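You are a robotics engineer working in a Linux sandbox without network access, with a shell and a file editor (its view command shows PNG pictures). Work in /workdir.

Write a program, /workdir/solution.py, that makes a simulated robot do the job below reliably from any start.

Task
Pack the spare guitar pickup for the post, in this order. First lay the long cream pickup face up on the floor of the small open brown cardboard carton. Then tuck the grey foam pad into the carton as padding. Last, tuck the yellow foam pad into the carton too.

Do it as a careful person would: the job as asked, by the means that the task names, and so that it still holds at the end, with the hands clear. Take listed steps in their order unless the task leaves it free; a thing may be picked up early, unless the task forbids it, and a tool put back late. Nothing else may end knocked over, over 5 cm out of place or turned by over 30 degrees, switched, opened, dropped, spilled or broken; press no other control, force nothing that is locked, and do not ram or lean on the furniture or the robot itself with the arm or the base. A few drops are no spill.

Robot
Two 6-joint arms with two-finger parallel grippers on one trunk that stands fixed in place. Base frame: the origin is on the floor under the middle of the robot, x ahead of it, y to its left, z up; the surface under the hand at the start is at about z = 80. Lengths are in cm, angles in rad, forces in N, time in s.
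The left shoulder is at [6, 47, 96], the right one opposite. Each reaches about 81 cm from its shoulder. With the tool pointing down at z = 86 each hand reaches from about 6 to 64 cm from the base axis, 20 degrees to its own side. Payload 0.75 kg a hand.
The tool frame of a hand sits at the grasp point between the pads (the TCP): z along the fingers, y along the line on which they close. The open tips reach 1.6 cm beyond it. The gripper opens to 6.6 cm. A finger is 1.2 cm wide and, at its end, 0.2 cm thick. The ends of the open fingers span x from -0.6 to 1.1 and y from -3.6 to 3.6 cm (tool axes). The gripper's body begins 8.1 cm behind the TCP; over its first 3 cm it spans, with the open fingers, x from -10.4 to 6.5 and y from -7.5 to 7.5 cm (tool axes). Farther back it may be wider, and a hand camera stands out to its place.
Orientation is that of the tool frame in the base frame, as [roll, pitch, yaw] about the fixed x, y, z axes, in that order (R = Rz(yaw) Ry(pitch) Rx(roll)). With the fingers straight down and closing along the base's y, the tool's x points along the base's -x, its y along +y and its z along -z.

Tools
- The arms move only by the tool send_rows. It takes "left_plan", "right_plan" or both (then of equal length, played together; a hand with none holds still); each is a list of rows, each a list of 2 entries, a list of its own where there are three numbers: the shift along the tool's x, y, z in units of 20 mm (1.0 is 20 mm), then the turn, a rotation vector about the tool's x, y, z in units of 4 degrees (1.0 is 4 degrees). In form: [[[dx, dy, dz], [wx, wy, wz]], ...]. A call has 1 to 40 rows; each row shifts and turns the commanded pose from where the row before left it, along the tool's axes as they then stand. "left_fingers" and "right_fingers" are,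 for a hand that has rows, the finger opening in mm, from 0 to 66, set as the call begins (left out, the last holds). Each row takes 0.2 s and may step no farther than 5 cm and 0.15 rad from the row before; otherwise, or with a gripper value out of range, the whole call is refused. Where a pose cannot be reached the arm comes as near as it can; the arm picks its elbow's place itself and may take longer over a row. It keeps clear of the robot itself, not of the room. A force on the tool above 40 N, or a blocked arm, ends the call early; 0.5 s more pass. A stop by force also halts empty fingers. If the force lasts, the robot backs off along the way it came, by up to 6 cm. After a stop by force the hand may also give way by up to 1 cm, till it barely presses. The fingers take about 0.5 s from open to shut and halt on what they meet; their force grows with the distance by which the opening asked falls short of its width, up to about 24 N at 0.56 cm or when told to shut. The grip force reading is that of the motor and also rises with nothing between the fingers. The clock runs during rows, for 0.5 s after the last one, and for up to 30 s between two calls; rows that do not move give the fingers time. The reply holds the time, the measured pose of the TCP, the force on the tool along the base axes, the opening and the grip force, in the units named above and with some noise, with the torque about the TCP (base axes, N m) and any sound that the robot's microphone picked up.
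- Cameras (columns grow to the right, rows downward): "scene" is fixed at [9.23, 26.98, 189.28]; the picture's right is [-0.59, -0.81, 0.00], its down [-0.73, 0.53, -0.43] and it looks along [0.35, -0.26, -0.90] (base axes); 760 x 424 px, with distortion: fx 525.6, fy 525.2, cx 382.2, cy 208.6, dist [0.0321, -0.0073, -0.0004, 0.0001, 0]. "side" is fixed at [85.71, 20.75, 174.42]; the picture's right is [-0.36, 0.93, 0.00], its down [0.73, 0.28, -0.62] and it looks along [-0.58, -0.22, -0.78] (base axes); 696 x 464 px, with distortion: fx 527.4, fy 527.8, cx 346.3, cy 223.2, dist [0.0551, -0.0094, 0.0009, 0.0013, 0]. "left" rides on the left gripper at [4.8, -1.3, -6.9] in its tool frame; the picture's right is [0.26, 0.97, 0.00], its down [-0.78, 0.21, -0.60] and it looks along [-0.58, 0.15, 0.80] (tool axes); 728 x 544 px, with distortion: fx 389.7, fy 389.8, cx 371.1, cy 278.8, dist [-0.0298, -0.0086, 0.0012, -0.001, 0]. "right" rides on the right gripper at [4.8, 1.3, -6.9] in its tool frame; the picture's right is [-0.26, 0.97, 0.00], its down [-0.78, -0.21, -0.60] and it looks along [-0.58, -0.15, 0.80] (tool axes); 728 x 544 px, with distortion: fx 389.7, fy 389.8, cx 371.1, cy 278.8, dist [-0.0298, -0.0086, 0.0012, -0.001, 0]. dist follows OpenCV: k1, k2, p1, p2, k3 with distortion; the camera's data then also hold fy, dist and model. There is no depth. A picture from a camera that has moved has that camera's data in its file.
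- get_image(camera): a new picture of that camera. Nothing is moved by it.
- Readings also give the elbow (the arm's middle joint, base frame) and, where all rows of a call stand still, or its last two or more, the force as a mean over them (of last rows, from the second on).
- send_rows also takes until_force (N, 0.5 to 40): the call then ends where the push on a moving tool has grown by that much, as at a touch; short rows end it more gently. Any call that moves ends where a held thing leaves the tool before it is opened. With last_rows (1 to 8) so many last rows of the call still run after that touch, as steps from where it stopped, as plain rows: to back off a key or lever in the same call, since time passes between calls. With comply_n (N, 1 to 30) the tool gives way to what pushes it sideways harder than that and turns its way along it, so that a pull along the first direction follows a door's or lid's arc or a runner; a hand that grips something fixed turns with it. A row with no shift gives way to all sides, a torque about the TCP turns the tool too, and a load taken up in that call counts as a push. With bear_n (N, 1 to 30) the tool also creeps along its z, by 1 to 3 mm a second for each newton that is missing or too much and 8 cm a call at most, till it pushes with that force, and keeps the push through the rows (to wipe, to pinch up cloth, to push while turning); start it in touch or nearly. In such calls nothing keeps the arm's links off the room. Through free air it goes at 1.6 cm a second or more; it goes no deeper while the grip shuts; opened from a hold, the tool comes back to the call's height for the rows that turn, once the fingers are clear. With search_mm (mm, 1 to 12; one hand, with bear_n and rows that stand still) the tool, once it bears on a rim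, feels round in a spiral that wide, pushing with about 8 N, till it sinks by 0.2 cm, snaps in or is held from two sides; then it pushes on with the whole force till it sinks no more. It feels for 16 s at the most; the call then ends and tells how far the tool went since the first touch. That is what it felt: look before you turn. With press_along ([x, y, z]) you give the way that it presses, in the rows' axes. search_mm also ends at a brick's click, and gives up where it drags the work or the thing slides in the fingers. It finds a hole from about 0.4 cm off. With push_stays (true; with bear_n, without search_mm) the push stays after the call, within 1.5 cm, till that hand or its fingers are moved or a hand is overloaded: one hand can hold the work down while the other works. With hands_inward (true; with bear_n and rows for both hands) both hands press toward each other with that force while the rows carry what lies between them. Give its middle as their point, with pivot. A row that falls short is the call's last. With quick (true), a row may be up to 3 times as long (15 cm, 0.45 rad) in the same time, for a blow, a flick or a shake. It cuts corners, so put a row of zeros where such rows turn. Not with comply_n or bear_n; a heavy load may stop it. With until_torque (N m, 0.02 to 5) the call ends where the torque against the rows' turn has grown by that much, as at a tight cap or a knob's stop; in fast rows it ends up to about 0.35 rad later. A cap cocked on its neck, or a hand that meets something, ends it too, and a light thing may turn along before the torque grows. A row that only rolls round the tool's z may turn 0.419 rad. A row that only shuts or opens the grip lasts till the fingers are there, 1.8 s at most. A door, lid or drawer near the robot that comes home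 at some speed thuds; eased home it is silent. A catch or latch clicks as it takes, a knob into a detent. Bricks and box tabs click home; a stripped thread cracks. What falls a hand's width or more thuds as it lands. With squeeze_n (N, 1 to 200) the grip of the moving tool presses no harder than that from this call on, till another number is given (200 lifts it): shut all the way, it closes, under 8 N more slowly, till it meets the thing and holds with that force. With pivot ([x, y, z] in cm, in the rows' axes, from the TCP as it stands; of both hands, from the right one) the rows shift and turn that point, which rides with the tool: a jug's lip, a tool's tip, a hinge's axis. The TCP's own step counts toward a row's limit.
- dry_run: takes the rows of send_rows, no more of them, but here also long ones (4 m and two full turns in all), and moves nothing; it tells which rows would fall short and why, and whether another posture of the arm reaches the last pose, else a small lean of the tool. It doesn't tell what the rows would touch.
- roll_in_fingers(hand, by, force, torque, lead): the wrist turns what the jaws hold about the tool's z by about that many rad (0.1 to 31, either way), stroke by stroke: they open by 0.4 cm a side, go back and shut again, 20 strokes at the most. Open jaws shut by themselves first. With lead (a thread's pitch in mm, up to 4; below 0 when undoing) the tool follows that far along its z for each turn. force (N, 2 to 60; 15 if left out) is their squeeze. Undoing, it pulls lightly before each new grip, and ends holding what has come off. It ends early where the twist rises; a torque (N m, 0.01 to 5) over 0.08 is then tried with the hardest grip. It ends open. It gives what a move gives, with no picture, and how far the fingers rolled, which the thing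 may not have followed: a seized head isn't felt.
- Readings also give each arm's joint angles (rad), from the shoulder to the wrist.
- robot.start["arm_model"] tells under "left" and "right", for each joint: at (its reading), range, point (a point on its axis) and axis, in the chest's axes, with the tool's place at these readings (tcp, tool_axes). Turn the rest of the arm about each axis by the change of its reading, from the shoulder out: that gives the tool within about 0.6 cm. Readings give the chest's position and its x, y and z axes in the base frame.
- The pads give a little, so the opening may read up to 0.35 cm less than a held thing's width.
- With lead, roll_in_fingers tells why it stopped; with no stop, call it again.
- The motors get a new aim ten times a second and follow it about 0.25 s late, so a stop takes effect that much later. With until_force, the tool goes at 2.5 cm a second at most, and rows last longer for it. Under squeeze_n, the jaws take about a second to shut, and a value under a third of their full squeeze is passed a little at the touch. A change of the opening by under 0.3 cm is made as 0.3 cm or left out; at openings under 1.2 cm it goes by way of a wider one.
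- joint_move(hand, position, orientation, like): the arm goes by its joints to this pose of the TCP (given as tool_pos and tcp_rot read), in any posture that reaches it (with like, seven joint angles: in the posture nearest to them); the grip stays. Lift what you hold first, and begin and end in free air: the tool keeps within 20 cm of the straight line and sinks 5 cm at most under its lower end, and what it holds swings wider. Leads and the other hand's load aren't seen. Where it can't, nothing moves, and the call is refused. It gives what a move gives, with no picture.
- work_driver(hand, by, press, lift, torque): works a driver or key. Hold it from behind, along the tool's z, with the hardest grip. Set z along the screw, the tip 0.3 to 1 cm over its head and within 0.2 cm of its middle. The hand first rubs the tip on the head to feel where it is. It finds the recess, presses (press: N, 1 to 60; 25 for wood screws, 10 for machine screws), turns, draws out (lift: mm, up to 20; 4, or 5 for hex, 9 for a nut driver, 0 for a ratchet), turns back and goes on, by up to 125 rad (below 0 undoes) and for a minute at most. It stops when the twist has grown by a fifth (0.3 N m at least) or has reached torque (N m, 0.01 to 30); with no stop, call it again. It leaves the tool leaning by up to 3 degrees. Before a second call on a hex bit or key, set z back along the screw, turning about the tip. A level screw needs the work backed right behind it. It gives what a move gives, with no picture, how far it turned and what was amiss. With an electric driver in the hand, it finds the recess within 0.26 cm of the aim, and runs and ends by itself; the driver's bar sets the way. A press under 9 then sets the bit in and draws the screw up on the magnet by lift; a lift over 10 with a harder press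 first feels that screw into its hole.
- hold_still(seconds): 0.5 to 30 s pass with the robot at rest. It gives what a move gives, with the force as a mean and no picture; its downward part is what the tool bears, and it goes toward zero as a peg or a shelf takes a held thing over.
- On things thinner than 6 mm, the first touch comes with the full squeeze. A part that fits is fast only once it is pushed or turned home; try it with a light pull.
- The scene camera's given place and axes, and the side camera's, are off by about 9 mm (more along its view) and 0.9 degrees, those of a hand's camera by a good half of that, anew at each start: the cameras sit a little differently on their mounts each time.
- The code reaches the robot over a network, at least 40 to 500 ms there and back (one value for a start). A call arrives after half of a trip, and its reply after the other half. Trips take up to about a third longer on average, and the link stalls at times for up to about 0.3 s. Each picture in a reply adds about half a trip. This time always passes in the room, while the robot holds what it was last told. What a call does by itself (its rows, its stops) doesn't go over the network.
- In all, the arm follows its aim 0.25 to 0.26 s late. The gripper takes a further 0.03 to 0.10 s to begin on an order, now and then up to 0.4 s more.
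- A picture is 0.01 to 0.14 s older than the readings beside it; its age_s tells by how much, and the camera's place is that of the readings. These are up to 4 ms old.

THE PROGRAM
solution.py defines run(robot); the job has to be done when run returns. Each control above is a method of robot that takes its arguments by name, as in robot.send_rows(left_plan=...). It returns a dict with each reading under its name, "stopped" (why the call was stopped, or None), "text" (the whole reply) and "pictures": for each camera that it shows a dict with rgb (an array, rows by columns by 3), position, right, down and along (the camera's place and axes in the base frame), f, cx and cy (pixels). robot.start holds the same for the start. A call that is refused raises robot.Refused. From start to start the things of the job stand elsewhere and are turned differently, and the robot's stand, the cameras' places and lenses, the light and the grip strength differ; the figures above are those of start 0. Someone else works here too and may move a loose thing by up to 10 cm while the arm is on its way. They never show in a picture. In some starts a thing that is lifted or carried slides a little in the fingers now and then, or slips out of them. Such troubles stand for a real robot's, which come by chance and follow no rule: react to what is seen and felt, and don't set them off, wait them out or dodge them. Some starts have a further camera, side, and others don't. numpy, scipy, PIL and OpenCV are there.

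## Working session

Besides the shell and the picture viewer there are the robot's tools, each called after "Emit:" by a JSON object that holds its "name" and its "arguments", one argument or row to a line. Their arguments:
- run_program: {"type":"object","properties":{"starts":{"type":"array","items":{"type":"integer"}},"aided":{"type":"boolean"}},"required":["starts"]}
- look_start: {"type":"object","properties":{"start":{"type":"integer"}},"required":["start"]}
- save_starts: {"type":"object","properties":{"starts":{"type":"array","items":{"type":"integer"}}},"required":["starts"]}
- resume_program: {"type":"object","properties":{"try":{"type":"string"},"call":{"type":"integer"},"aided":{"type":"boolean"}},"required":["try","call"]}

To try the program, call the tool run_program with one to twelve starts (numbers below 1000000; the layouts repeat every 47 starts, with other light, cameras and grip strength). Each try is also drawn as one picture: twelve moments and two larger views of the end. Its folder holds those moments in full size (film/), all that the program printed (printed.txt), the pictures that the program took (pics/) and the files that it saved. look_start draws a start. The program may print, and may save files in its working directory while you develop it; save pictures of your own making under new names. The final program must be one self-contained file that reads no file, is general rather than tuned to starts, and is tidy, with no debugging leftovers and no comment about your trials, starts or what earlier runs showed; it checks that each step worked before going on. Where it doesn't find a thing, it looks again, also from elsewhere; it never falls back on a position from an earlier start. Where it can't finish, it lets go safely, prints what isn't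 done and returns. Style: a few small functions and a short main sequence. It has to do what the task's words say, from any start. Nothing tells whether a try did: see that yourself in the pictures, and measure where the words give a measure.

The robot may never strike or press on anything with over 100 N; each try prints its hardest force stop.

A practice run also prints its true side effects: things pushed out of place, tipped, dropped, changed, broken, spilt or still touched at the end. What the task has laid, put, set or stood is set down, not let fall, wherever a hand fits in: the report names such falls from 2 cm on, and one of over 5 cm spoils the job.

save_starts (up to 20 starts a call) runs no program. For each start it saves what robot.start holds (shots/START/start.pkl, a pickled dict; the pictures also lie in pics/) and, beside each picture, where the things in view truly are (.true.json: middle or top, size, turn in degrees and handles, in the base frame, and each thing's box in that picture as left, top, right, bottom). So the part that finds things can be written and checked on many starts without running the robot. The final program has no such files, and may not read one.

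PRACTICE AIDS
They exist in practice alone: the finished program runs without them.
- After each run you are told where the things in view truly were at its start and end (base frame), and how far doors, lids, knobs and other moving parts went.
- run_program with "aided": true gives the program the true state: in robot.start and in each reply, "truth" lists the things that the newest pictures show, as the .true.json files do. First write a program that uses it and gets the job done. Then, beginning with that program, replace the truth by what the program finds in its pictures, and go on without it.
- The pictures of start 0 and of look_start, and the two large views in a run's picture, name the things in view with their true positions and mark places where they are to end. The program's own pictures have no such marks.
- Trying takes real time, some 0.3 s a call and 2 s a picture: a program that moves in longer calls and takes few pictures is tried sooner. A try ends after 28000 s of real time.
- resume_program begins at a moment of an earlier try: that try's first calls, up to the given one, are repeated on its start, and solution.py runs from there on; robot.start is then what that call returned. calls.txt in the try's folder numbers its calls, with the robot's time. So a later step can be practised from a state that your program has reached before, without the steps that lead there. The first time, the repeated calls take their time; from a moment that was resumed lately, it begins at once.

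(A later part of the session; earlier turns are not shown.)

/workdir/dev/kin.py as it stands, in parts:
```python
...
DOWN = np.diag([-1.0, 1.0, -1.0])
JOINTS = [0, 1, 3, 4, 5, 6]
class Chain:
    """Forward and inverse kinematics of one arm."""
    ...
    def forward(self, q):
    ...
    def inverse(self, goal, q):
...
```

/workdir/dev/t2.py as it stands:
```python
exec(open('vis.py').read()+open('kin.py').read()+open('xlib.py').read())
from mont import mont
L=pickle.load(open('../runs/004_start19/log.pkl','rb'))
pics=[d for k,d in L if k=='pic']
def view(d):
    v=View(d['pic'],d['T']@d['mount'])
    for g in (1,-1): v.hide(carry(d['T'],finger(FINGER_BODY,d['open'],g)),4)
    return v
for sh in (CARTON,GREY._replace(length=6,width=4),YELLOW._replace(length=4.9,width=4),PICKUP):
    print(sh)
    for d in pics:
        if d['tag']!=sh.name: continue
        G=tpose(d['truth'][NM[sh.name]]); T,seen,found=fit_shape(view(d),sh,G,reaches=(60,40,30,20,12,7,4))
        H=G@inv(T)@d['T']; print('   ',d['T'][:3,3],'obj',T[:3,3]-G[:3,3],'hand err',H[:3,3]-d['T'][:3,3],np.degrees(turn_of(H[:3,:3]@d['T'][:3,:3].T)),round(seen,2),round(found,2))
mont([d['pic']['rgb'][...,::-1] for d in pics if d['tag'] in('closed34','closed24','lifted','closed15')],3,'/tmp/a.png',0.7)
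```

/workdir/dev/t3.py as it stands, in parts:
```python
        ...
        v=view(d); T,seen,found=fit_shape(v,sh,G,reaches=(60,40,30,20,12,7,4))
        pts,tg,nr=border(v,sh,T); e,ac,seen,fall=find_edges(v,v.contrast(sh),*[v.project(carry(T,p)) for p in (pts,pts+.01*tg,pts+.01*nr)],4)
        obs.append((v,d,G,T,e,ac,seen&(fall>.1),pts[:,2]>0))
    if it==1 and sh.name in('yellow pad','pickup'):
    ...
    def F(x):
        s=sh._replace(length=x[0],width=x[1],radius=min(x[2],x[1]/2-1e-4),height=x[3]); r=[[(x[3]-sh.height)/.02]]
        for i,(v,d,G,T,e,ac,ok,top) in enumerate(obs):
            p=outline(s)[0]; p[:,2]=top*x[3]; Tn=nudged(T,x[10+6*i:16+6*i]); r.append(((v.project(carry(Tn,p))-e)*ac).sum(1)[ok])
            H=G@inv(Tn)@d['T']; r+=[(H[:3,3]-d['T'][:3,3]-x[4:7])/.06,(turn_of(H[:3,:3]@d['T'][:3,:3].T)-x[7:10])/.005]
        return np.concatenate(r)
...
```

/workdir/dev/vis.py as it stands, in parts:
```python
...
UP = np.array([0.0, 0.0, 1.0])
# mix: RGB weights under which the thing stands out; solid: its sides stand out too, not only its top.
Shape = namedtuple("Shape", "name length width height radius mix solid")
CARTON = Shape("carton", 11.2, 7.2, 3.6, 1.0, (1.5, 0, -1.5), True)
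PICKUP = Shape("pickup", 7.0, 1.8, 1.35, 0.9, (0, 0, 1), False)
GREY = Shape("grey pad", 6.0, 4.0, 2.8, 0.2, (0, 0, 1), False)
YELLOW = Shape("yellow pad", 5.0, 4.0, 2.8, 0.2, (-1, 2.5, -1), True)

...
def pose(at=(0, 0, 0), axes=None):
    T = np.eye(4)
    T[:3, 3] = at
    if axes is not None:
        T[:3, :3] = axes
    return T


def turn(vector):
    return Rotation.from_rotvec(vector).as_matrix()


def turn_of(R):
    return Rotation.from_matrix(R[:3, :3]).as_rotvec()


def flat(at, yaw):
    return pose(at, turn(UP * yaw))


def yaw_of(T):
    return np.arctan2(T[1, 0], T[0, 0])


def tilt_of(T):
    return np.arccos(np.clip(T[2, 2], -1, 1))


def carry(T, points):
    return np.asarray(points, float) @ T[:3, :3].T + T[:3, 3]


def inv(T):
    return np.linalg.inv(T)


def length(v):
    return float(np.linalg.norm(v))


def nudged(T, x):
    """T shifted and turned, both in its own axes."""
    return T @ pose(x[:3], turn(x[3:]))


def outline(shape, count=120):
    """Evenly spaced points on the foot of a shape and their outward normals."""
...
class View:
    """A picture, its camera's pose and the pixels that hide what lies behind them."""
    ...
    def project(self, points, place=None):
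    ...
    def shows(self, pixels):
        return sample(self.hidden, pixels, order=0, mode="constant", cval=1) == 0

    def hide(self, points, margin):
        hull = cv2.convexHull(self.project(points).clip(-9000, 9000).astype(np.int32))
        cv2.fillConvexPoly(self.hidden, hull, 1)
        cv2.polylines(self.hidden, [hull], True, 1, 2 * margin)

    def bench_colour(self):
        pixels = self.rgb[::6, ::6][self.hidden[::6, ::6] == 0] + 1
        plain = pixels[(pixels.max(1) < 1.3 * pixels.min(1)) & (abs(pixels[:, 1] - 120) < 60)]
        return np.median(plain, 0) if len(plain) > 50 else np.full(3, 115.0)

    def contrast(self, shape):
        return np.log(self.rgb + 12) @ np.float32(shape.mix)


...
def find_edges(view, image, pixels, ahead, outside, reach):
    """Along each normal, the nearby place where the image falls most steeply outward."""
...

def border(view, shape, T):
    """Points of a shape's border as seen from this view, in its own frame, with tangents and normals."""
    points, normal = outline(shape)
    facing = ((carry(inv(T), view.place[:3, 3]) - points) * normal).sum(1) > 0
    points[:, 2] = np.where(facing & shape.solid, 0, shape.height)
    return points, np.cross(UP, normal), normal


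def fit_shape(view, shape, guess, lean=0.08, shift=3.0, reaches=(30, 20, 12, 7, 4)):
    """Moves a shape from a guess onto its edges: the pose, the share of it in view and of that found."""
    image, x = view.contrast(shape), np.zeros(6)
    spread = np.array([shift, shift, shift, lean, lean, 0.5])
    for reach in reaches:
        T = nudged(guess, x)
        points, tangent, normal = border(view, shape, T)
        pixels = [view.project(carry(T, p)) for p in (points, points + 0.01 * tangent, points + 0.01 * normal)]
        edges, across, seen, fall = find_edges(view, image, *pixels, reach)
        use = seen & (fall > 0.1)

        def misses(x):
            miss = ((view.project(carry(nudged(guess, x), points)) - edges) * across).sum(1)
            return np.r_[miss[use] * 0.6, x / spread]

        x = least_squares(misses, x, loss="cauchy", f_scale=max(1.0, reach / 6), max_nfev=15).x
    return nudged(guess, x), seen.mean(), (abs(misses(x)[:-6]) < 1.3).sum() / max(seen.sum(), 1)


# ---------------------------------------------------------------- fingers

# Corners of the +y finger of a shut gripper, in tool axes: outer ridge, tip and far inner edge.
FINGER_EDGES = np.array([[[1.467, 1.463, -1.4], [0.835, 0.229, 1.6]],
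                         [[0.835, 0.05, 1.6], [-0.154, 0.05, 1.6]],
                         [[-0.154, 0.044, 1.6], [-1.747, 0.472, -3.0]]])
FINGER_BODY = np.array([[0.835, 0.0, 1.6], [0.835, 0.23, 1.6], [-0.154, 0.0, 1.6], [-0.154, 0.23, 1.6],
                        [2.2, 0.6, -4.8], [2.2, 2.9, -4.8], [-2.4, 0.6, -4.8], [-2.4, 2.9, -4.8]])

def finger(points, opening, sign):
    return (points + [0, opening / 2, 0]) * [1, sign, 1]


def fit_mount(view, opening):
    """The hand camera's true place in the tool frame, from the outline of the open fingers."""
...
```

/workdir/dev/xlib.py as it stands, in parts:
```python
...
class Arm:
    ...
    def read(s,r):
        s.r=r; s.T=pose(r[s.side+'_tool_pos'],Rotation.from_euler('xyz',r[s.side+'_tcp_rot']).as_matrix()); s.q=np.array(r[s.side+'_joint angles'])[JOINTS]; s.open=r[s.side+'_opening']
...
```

View /tmp/a.png

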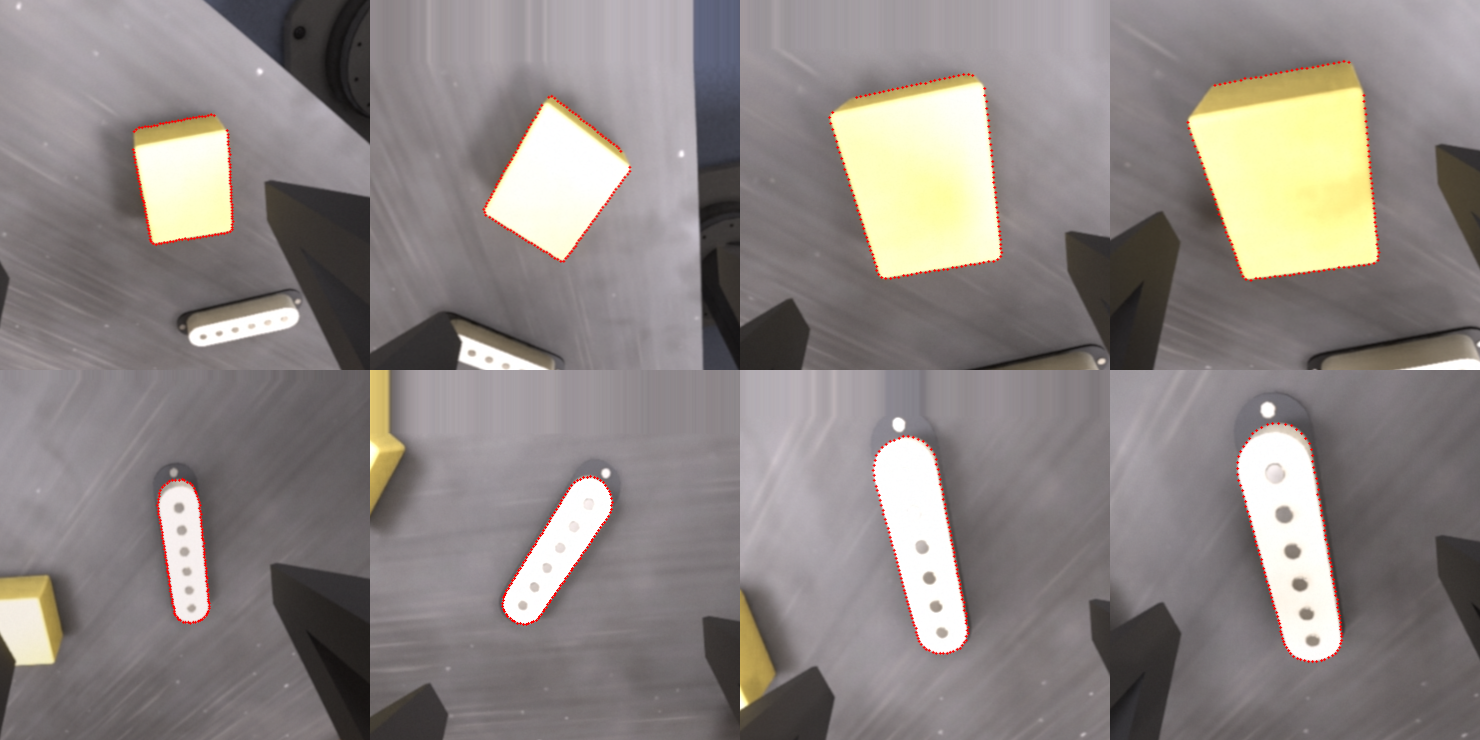

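```bash
cd /workdir/dev; python3 - <<'E'
s=open('vis.py').read()
s=s.replace("""        return np.log(self.rgb + 12) @ np.float32(shape.mix)""","""        return ((self.rgb / self.bench_colour() + 0.05) ** shape.gamma / shape.gamma @ shape.mix).astype(np.float32)""")
s=s.replace('radius mix solid")','radius foot mix gamma solid")')
s=s.replace("1.0, (1.5, 0, -1.5), True","1.0, 0.0, (1.5, 0, -1.5), 1.0, True").replace("0.9, (0, 0, 1), False","0.9, 0.2, (0, 0, 1), 1.0, False").replace("0.2, (0, 0, 1), False","0.2, 0.1, (0, 0, 1), 1.0, False").replace("0.2, (-1, 2.5, -1), True","0.2, 0.1, (-1, 2.5, -1), 0.1, True")
a=s.index("def border");b=s.index("# ---------------------------------------------------------------- fingers")
s=s[:a]+'''def fit_shape(view, shape, guess, lean=0.08, shift=3.0, reaches=(30, 20, 12, 7, 4)):
    """Moves a shape from a guess onto its edges: the pose, the share of it in view and of that found."""
    image, x = view.contrast(shape), np.zeros(6)
    spread = np.array([shift, shift, shift, lean, lean, 0.5])
    ring, normal = outline(shape)
    for reach in reaches:
        T = nudged(guess, x)
        facing = ((carry(inv(T), view.place[:3, 3]) - ring) * normal).sum(1) > 0
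        levels = [ring + UP * shape.height, ring + UP * np.where(facing, shape.foot, shape.height)[:, None]]
        points, other = levels[::-1] if shape.solid else levels
        pixels = [view.project(carry(T, points + 0.01 * d)) for d in (0, np.cross(UP, normal), normal)]
        edges, across, seen, fall = find_edges(view, image, *pixels, reach)

        def off(T, points):
            return ((view.project(carry(T, points)) - edges) * across).sum(1)

        def misses(x):
            return np.r_[0.6 * off(nudged(guess, x), points)[seen & (fall > 0.1)], x / spread]

        if reach < 10:
            points = np.where((abs(off(T, other)) < abs(off(T, points)))[:, None], other, points)
        x = least_squares(misses, x, loss="cauchy", f_scale=max(1.0, reach / 6), max_nfev=15).x
    global DBG; DBG=(edges,across,seen & (fall > 0.1),points)
    return nudged(guess, x), seen.mean(), (abs(misses(x)[:-6]) < 1.3).sum() / max(seen.sum(), 1)


'''+s[b:]
open('vis.py','w').write(s)
s=open('t3.py').read()
s=s.replace("pts,tg,nr=border(v,sh,T); e,ac,seen,fall=find_edges(v,v.contrast(sh),*[v.project(carry(T,p)) for p in (pts,pts+.01*tg,pts+.01*nr)],4)","e,ac,ok,pts=DBG").replace("seen&(fall>.1),pts[:,2]>0","ok,pts[:,2]>0.5").replace("p[:,2]=top*x[3]","p[:,2]=np.where(top,x[3],sh.foot)")
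s=s.replace("        obs.append","        H=G@inv(T)@d['T']\n        if it==1 and sh.name=='pickup': print('     ',T[:3,3]-G[:3,3],np.degrees(turn_of(H[:3,:3]@d['T'][:3,:3].T)),found)\n        obs.append")
open('t3.py','w').write(s)
E
python3 t3.py
```

```text
carton 7 [11.2   7.24  1.01  3.59] [ 0.06  0.12 -0.1 ] [-0.88 -1.71  3.91] 0.1352110511602479
grey pad 10 [5.96 3.95 0.18 2.8 ] [ 0.02  0.33 -0.08] [-0.05 -2.02  3.71] 0.14137300644753353
yellow pad 10 [5.05 4.06 0.23 2.78] [ 0.06 -0.03 -0.02] [-1.5  -0.86  4.63] 0.15976972479866772
      [-0.38  0.69  0.4 ] [-0.81  0.64  3.94] 1.0
      [-0.3   0.65  0.29] [-0.07  0.09  3.81] 0.9759036144578314
      [-0.35  0.04  0.07] [ 0.36 -2.15  4.23] 1.0
      [-0.3   0.24  0.21] [ 0.41 -1.45  4.46] 1.0
      [-0.52  0.32  0.32] [-2.54 -1.16  4.39] 1.0
      [-0.2   0.31  0.13] [0.83 0.19 3.78] 1.0
      [-0.28  0.2   0.42] [ 0.82 -4.06  4.79] 1.0
      [-0.24  0.19  0.31] [ 0.49 -2.36  4.71] 1.0
      [-0.13  0.02  0.24] [ 0.44 -1.37  4.62] 0.975
      [-0.04 -0.03  0.24] [-1.01 -0.3   4.64] 0.9916666666666667
pickup 10 [7.07 1.85 0.92 1.33] [ 0.05 -0.08 -0.29] [-0.69 -1.41  4.44] 0.22433141231415815
```

```bash
cd /workdir/dev; sed -i 's/7.0, 1.8, 1.35, 0.9,/7.05, 1.84, 1.45, 0.91,/; s/"yellow pad", 5.0, 4.0/"yellow pad", 5.04, 4.04/; s/"grey pad", 6.0, 4.0/"grey pad", 5.97, 3.97/' vis.py
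cat > arm.py <<'E'


TIP = np.array([0.34, 0.0, 1.6])
WIDE = 6.6
STILL = [[0, 0, 0], [0, 0, 0]]


def hand(frame, tips, pitch=0.0, roll=0.0, spin=0.0):
    """Tool pose with the fingertips at a point of a frame, leaning to the camera's side and to the frame's y."""
    axes = turn([-roll, 0, 0]) @ turn(UP * spin) @ turn([0, -pitch, 0]) @ DOWN
    return frame @ pose(tips, axes) @ pose(-TIP)


def raised(T, rise):
    return pose(UP * rise) @ T


def levelled(T):
    return flat(T[:3, 3], yaw_of(T))


class Arm:
    """One arm, steered by its readings and by what its camera shows."""

    def __init__(self, robot, side):
        self.robot, self.side = robot, side
        self.chain = Chain(robot.start, side)
        self.joints = self.chain.at
        self.droop = np.zeros(3)
        self.lag = np.array([[-3, -20, -5, -3, -3, -3], [3, 3, 5, 3, 3, 3]]) / 1000
        self.read(robot.start)
        self.command = self.reading
        self.mount = inv(self.reading) @ View(robot.start["pictures"][side]).place

    def read(self, reply):
        axes = Rotation.from_euler("xyz", reply[self.side + "_tcp_rot"]).as_matrix()
        self.reading = pose(reply[self.side + "_tool_pos"], axes)
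        self.joints = self.chain.inverse(self.reading, np.array(reply[self.side + "_joint angles"])[JOINTS])
        self.opening = reply[self.side + "_opening"]
        self.grip = reply[self.side + "_gripper_force"]

    def bearing(self, T):
        d = T[:3, 3] - self.chain.shoulder
        return np.arctan2(d[1], d[0])

    def bend(self, T):
        """The turn from the orientation read to the true one, which swings round with the waist."""
        return turn(turn(UP * self.bearing(T)) @ self.droop)

    @property
    def at(self):
        return pose(self.reading[:3, 3], self.bend(self.reading) @ self.reading[:3, :3])

    def split(self, T):
        """An orientation as a lean and a yaw, the yaw within the wrist's range about the arm's bearing."""
        axis = np.cross(-UP, T[:3, 2])
        lean = axis * np.arccos(np.clip(-T[2, 2], -1, 1)) / max(length(axis), 1e-9)
        yaw = yaw_of(turn(-lean) @ T[:3, :3] @ DOWN) - self.bearing(T)
        return np.r_[lean, (yaw + np.pi) % (2 * np.pi) - np.pi + self.bearing(T)]

    def between(self, A, B, share):
        x = self.split(A) * (1 - share) + self.split(B) * share
        return pose(A[:3, 3] * (1 - share) + B[:3, 3] * share, turn(x[:3]) @ turn(UP * x[3]) @ DOWN)

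    def send(self, command, speed, opening=None, rest=1, **options):
        """Runs the commanded pose along a line; returns why the robot stopped, if it did."""
        sweep = length(self.split(command) - self.split(self.command))
        count = int(max(length(command[:3, 3] - self.command[:3, 3]) / (0.2 * speed), sweep / 0.11)) + 1
        path = [self.between(self.command, command, k / count) for k in range(count + 1)] + [command] * rest
        if opening is not None:
            options[self.side + "_fingers"] = float(np.clip(10 * opening, 0, 66))
        for first in range(0, len(path) - 1, 40):
            part = path[first:first + 41]
            steps = [inv(a) @ b for a, b in zip(part, part[1:])]
            rows = [[(s[:3, 3] / 2).tolist(), (np.degrees(turn_of(s)) / 4).tolist()] for s in steps]
            reply = self.robot.send_rows(**{self.side + "_plan": rows}, **options)
            self.read(reply)
            self.command = self.reading if reply["stopped"] else part[-1]
            if reply["stopped"]:
                return reply["stopped"]

    def move(self, goal, speed=6.0, free=True, **options):
        """Goes to a pose, leading each joint by the lag that friction gave it in that direction before."""
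        goal = pose(goal[:3, 3], self.bend(goal).T @ goal[:3, :3])
        near = length(goal[:3, 3] - self.reading[:3, 3]) < 9 and length(self.split(goal) - self.split(self.reading)) < 0.4
        before = self.joints
        for share in () if near else (0.3, 0.6, 0.9):
            before = self.chain.inverse(self.between(self.reading, goal, share), before)
        target = self.chain.inverse(goal, before)
        way, moving = (target > before).astype(int), abs(target - before) > 0.001
        held = self.chain.inverse(self.command, self.joints) - self.joints
        aim = target + np.where(moving, self.lag[way, range(6)], held)
        stopped = self.send(self.chain.forward(aim)[0], speed, **options)
        if near and free and not stopped:
            self.lag[way[moving], np.flatnonzero(moving)] = (aim - self.joints)[moving].clip(-0.08, 0.08)
        return stopped

    def miss(self, goal):
        return length(carry(goal, TIP) - carry(self.at, TIP)) + 3 * length(turn_of(inv(goal) @ self.at))

    def settle(self, goal, tolerance=0.15, tries=4, **options):
        for _ in range(tries):
            stopped = self.move(goal, **options)
            if stopped or self.miss(goal) < tolerance:
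                return stopped

    def fingers(self, opening):
        return self.send(self.command, 1.0, opening, rest=2)

    def look(self):
        view = View(self.robot.get_image(camera=self.side)["pictures"][self.side], self.at @ self.mount)
        for sign in (1, -1):
            view.hide(carry(self.at, finger(FINGER_BODY, self.opening, sign)), 4)
        return view

    def calibrate(self):
        picture = self.robot.get_image(camera=self.side)["pictures"][self.side]
        mount, found = fit_mount(View(picture, self.mount), self.opening)
        if found > 0.7:
            self.mount = mount
        return found > 0.7

    def level(self, T, trust):
        """Corrects the hand's lean by a thing that lies flat; returns that thing's pose as then seen."""
        in_hand = inv(self.at) @ T
        self.droop = self.droop + trust * turn(-UP * self.bearing(self.reading)) @ np.cross(T[:3, 2], UP)
        return self.at @ in_hand
E
cat > dbg.py <<'E'


import pickle as _pk, time as _tm
np.set_printoptions(precision=2, suppress=True, linewidth=200)
LOG=[]; TRUTH={}
NM={CARTON.name:'open screw carton',PICKUP.name:'cream spare pickup',GREY.name:'grey foam cleaning pad',YELLOW.name:'yellow foam wax applicator'}
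def tpose(shape):
    t=TRUTH[NM[shape.name]]
    if 'corners' in t:
        c=np.array(t['corners']); a=c[1]-c[0]+c[2]-c[3]; b=c[2]-c[1]+c[3]-c[0]
        if length(a)<length(b): a=b
        y=np.arctan2(a[1],a[0])
    else: y=np.radians(t['yaw'])
    return flat([*t['centre'][:2],80],(y+np.pi/2)%np.pi-np.pi/2)
def report():
    C=tpose(CARTON); o='   TRUTH carton %s %.0f'%(C[:2,3],np.degrees(yaw_of(C)))
    for sh in (PICKUP,GREY,YELLOW):
        if NM[sh.name] not in TRUTH: continue
        t=TRUTH[NM[sh.name]]; r=inv(C)@tpose(sh)
        if length(r[:2,3])<9: o+=' | %s %s z%.1f yaw %.0f top %s tilt %s'%(sh.name[:4],r[:2,3],t['centre'][2],np.degrees(yaw_of(r)),t.get('top_z') or t['foot_top_z'][1],t.get('tilt',''))
    print(o)
class Spy:
    def __init__(s,robot):
        s.r=robot; s.start=robot.start; s.Refused=robot.Refused; s.clock=0; s.n=0; s.note(robot.start)
    def note(s,r):
        s.clock=r.get('clock',s.clock); s.last=r if 'clock' in r else s.last
        for t in r.get('truth',[]): TRUTH[t['name']]=t
        return r
    def __getattr__(s,k):
        def f(**kw): s.n+=1; return s.note(getattr(s.r,k)(**kw))
        return f
_move=Arm.move
def _m(self,goal,*a,**kw):
    q0=self.joints; st=_move(self,goal,*a,**kw)
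    print(' #%d t%.0f %s to'%(self.robot.n,self.robot.clock,self.side[0]),carry(goal,TIP),'err',carry(self.at,TIP)-carry(goal,TIP),'rot %.1f'%np.degrees(length(turn_of(inv(goal)@self.at))),'dq',((self.joints-q0)*1000).round()[:3],'lag',((self.chain.inverse(self.command,self.joints)-self.joints)*1000).round(),'F',self.robot.last[self.side+'_ft_force'],'o',self.opening,self.grip,st or '')
    return st
Arm.move=_m
E
cat > e3.py <<'E'
def track(arm,shape,guess,trust=0.,held=None,**kw):
    v=arm.look()
    if held is not None:
        sh,H=held; ring=outline(sh._replace(length=sh.length+(1.4 if sh is PICKUP else .4)),24)[0]; v.hide(carry(arm.at@H,np.vstack([ring,ring+UP*sh.height])),8)
    T,seen,found=fit_shape(v,shape,guess,**kw)
    T=arm.level(T,trust)
    print('   see',shape.name,T[:3,3],np.degrees([yaw_of(T),tilt_of(T)]),round(seen,2),round(found,2),'droop',np.degrees(arm.droop))
    return levelled(T),v
BIG=(60,40,30,20,12,7,4)
def pick(a,sh,spin,tips,o1,o2,x=0):
    T=tpose(sh)@flat([0,0,0],spin)
    if abs(a.split(hand(T,[0,0,0]))[3]-a.bearing(T))>np.pi/2: T=T@flat([0,0,0],np.pi)
    a.move(raised(a.at,92-a.at[2,3]),15); a.move(hand(T,[-1,0,10]),15,opening=WIDE)
    T=track(a,sh,T@flat([0,0,0],-spin),0.,reaches=BIG)[0]@flat([0,0,0],spin)
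    a.move(hand(T,[x,0,7]))
    T=track(a,sh,T@flat([0,0,0],-spin),0.,lean=.02)[0]@flat([0,0,0],spin)
    a.settle(hand(T,[x,0,4.6]))
    T=track(a,sh,T@flat([0,0,0],-spin),0.,lean=.02)[0]@flat([0,0,0],spin)
    a.settle(hand(T,[x,0,tips]),opening=o1)
    T=track(a,sh,T@flat([0,0,0],-spin),0.,lean=.02)[0]
    H=inv(a.at)@T; print('   in hand',H[:3,3])
    print(a.fingers(o2)); a.settle(raised(a.at,5),.5)
    v=a.look(); T,seen,found=fit_shape(v,sh,a.at@H,lean=.2); H2=inv(a.at)@T; print('   in hand',H2[:3,3],np.degrees(turn_of(inv(H)@H2)),seen,found)
    if sh is PICKUP: H=H2
    H[1,3]=0
    return H
def carton(a,sh,H,slot):
    C=tpose(CARTON)
    a.move(C@flat([-3,0,6.5],yaw_of(slot))@inv(H),12)
    C=track(a,CARTON,C,0.,held=(sh,H),reaches=BIG,lean=.02)[0]
    a.settle(C@raised(slot,4.2)@inv(H))
    C=track(a,CARTON,C,0.,held=(sh,H),lean=.02,shift=.3)[0]
    return C
def survey(a):
    C=tpose(CARTON); a.move(raised(a.at,4),opening=None); a.move(hand(C,[-3,0,10]),opening=WIDE)
    C,v=track(a,CARTON,C,.7,reaches=BIG); report(); return C,v
def run(robot):
    robot=Spy(robot); a=Arm(robot,'right'); print(a.calibrate(),a.mount[:3,3])
    C=tpose(CARTON); a.move(hand(C,[-3,0,12]),15); survey(a)
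    H=pick(a,PICKUP,0,.5,3.2,0)
    if H[0,0]>0: H=H@flat([0,0,0],np.pi)
    C=carton(a,PICKUP,H,flat([-.6,.5,.4],0))
    for s in ([-.6,.5,2],[-1.0,.8,.9],[-1.1,.8,.45]): a.settle(C@flat(s,0)@inv(H),tries=2)
    a.fingers(2.6); C,v=survey(a)
    P=fit_shape(v,PICKUP,C@flat([-1,.8,.4],0),lean=.02)[0]; p=(inv(C)@P)[:3,3]; print('pickup in carton',p)
    a.settle(hand(C,[p[0],p[1]-2.0,4.5]),opening=0)
    a.settle(hand(C,[p[0],p[1]-2.0,1.0]),tries=2)
    a.move(hand(C,[p[0],2.25-.92-.55+.3,1.0]),2,free=False)
    a.move(hand(C,[p[0],0,1.2]))
    C,v=survey(a)
    P=fit_shape(v,PICKUP,C@flat([-1,2.2,.4],0),lean=.02)[0]; print('pickup in carton',(inv(C)@P)[:3,3])
    H=pick(a,GREY,0,1.5,5.4,3.0)
    if H[0,0]>0: H=H@flat([0,0,0],np.pi)
    C=carton(a,GREY,H,flat([-1.7,-.5,.4],0))
    for s in ([-1.7,-.5,2.8],[-2.3,-.9,2.2],[-2.3,-.9,.7]): a.settle(C@flat(s,0)@inv(H),tries=2)
    a.look(); a.fingers(4.2); a.look(); C,v=survey(a)
    H=pick(a,YELLOW,np.pi/2,1.5,6.4,3.6)
    if H[1,0]<0: H=H@flat([0,0,0],np.pi)
    C=carton(a,YELLOW,H,flat([3.0,-.4,.4],np.pi/2))
    print('RESUME',robot.n,'C=np.array(',C.round(4).tolist(),');H=np.array(',H.round(4).tolist(),');a.command=np.array(',a.command.round(5).tolist(),');a.lag=np.array(',a.lag.round(4).tolist(),');a.droop=np.array(',a.droop.round(4).tolist(),');a.mount=np.array(',a.mount.round(4).tolist(),')')
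    for s in ([3.0,-.4,2.9],[3.2,-.8,2.4],[3.2,-.8,.6]): a.settle(C@flat(s,np.pi/2)@inv(H),tries=2)
    a.look(); a.fingers(5.2); a.look(); C,v=survey(a)
E
cat vis.py kin.py arm.py dbg.py e3.py > ../solution.py
```

```text
(no output)
```

Emit:
{"name": "run_program", "arguments": {
  "starts": [19],
  "aided": true
}}

```text
start 19: the program ran to its end; ended at 140 s after 105 calls; force stops 0; side effects: screw box was pushed out of place; screw box is still touched; wax pad is still touched; picture: runs/005_start19/film.png
truly, at the start (base frame, cm): cream spare pickup middle [35.2, -37.0, 80.7], turned -40.0 degrees; screw box top [41.9, -22.2, 80.4], turned -13.0 degrees; grey foam cleaning pad middle [29.4, -7.6, 81.4]; open screw carton middle [41.9, -22.2, 81.8], turned -13.0 degrees; yellow foam wax applicator middle [29.4, -46.2, 81.4]; first tuning peg middle [59.8, 28.5, 83.3], turned to 0.0 degrees (shut 0.0, open 360.0); cork-faced neck rest middle [65.0, 40.0, 81.8], turned -90.0 degrees; second tuning peg middle [59.8, 25.1, 83.3], turned to 0.0 degrees (shut 0.0, open 360.0); nine volt battery middle [31.5, -15.2, 80.8], turned -90.0 degrees; third tuning peg middle [59.8, 21.7, 83.3], turned to 0.0 degrees (shut 0.0, open 360.0); rubber stamp middle [55.0, -56.0, 83.9], turned -90.0 degrees; fifth tuning peg middle [70.2, 25.1, 83.3], turned to -0.0 degrees (shut 0.0, open 360.0); white index card middle [58.0, -24.0, 80.0], turned -90.0 degrees; maple finish sample middle [62.0, -38.0, 80.6], turned -86.0 degrees; sixth tuning peg middle [70.2, 21.7, 83.3], turned to -0.0 degrees (shut 0.0, open 360.0)
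truly, at the end (base frame, cm): cream spare pickup middle [35.0, -19.0, 89.3], turned -11.0 degrees; screw box top [35.3, -21.3, 88.5], turned -10.0 degrees; grey foam cleaning pad middle [32.8, -21.9, 89.7]; open screw carton middle [35.3, -21.4, 89.8], turned -10.0 degrees; yellow foam wax applicator middle [38.3, -22.4, 90.0]; nine volt battery middle [31.5, -15.2, 80.8], turned -90.0 degrees; white index card middle [58.0, -24.0, 80.0], turned -90.0 degrees; maple finish sample middle [62.0, -38.0, 80.6], turned -86.0 degrees; first tuning peg middle [59.8, 28.5, 83.3], turned to 0.0 degrees (shut 0.0, open 360.0); cork-faced neck rest middle [65.0, 40.0, 81.8], turned -90.0 degrees; second tuning peg middle [59.8, 25.1, 83.3], turned to 0.0 degrees (shut 0.0, open 360.0); red test probe middle [64.5, 0.0, 80.6], turned -90.0 degrees; third tuning peg middle [59.8, 21.7, 83.3], turned to 0.0 degrees (shut 0.0, open 360.0); rubber stamp middle [55.0, -56.0, 83.9], turned -90.0 degrees; black test probe middle [64.5, 8.0, 80.6], turned -90.0 degrees; fifth tuning peg middle [70.2, 25.1, 83.3], turned to -0.0 degrees (shut 0.0, open 360.0)
truly, parts that move: first tuning peg turns from 0 (shut) to 360 (open) degrees: 0 at the start, 0 to 0 on the way, 0 at the end; second tuning peg turns from 0 (shut) to 360 (open) degrees: 0 at the start, 0 to 0 on the way, 0 at the end; third tuning peg turns from 0 (shut) to 360 (open) degrees: 0 at the start, 0 to 0 on the way, 0 at the end; fifth tuning peg turns from 0 (shut) to 360 (open) degrees: -0 at the start, -0 to -0 on the way, -0 at the end; sixth tuning peg turns from 0 (shut) to 360 (open) degrees: -0 at the start, -0 to -0 on the way, -0 at the end; control plate tone knob turns from 0 (shut) to 300 (open) degrees: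 0 at the start, 0 to 0 on the way, 0 at the end; ink pad lid turns from 0 (shut) to 115 (open) degrees: -0 at the start, -0 to -0 on the way, -0 at the end; control plate volume knob turns from 0 (shut) to 300 (open) degrees: 0 at the start, 0 to 0 on the way, 0 at the end
-3.] F [-1.1, -0.9, -9.6] o 3.63 2.6 
 #92 t124 r to [ 43.89 -24.34  86.33] err [0.04 0.16 0.22] rot 0.4 dq [-1. -5. -3.] lag [ -2. -33.   1.  -0.  -5.  -1.] F [10.0, 6.1, -3.5] o 3.63 2.6 
   see carton [ 41.38 -22.63  80.05] [-17.66   0.3 ] 0.28 1.0 droop [-1.99 -1.53  0.  ]
RESUME 93 C=np.array( [[0.9529, 0.3034, 0.0, 41.3816], [-0.3034, 0.9529, 0.0, -22.6277], [0.0, 0.0, 1.0, 80.0514], [0.0, 0.0, 0.0, 1.0]] );H=np.array( [[-0.0069, 1.0, 0.0012, 0.2518], [1.0, 0.0069, -0.0038, 0.0], [-0.0038, 0.0011, -1.0, 3.1934], [0.0, 0.0, 0.0, 1.0]] );a.command=np.array( [[-0.95351, 0.30127, -0.00795, 44.55378], [0.30078, 0.95295, 0.03752, -24.2132], [0.01888, 0.03339, -0.99926, 89.59798], [0.0, 0.0, 0.0, 1.0]] );a.lag=np.array( [[-0.0018, -0.0329, -0.0018, -0.0024, -0.0045, -0.0011], [0.0019, 0.0003, 0.0084, 0.0044, -0.0073, -0.0014]] );a.droop=np.array( [-0.0348, -0.0267, 0.0] );a.mount=np.array( [[-0.2524, -0.7776, -0.5759, 4.941], [0.9676, -0.206, -0.1459, 1.493], [-0.0052, -0.5941, 0.8044, -6.5963], [0.0, 0.0, 0.0, 1.0]] )
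 #94 t126 r to [ 44.04 -23.89  84.54] err [ 0.05 -0.04  0.21] rot 0.2 dq [ 6. 37.  4.] lag [ 2.  4. 10.  0. -8. -2.] F [2.5, 1.3, 6.2] o 3.63 1.8 
 #95 t128 r to [ 44.04 -23.89  84.54] err [0.04 0.07 0.01] rot 0.5 dq [2. 1. 6.] lag [ 0.  7.  5.  7.  1. -2.] F [4.0, 0.9, 6.6] o 3.63 2.7 
 #96 t129 r to [ 44.11 -24.33  84.04] err [-0.13  0.23 -0.02] rot 0.5 dq [-8.  7. 10.] lag [-5.  7.  5.  0.  2. -7.] F [1.1, 1.3, 4.8] o 3.63 2.7 
 #97 t130 r to [ 44.11 -24.33  84.04] err [-0.02 -0.04 -0.17] rot 0.2 dq [-4.  3.  0.] lag [-4.  4.  4. -1. -6. -5.] F [-4.5, -1.8, 3.6] o 3.63 2.2 
 #98 t132 r to [ 44.11 -24.33  82.24] err [ 0.09 -0.11  0.17] rot 0.2 dq [-3. 26. 11.] lag [-1.  8. 10. -1. -7.  0.] F [3.5, 3.4, 9.0] o 3.63 1.9 
 #99 t133 r to [ 44.11 -24.33  82.24] err [ 0.03 -0.05 -0.  ] rot 0.3 dq [1. 4. 1.] lag [  4.   5.  15.  -2. -13.   3.] F [-0.4, 0.3, 6.5] o 3.63 1.2 
 #103 t137 r to [ 44.11 -24.21  86.22] err [ 0.04 -0.03 -0.19] rot 0.5 dq [ -0. -55. -50.] lag [  1. -41.   5.   2. -12.  -2.] F [5.6, 3.0, -8.0] o 4.95 0.1 
 #104 t140 r to [ 38.19 -22.37  90.  ] err [0.1  0.15 0.2 ] rot 0.9 dq [ 114. -186.  141.] lag [  2. -34.  12.   2.  -1.   1.] F [16.0, 10.1, -4.2] o 4.98 0.1 
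   see carton [ 36.76 -23.23  84.75] [-7.71  4.18] 0.71 0.36 droop [3.83 5.92 0.  ]
   TRUTH carton [ 35.3 -21.4] -10 | pick [-0.71  2.31] z89.3 yaw -1 top 90.2 tilt 4 | grey [-2.38 -0.93] z89.7 yaw -0 top 91.2 tilt  | yell [ 3.23 -0.45] z90.0 yaw 91 top 91.5 tilt
```

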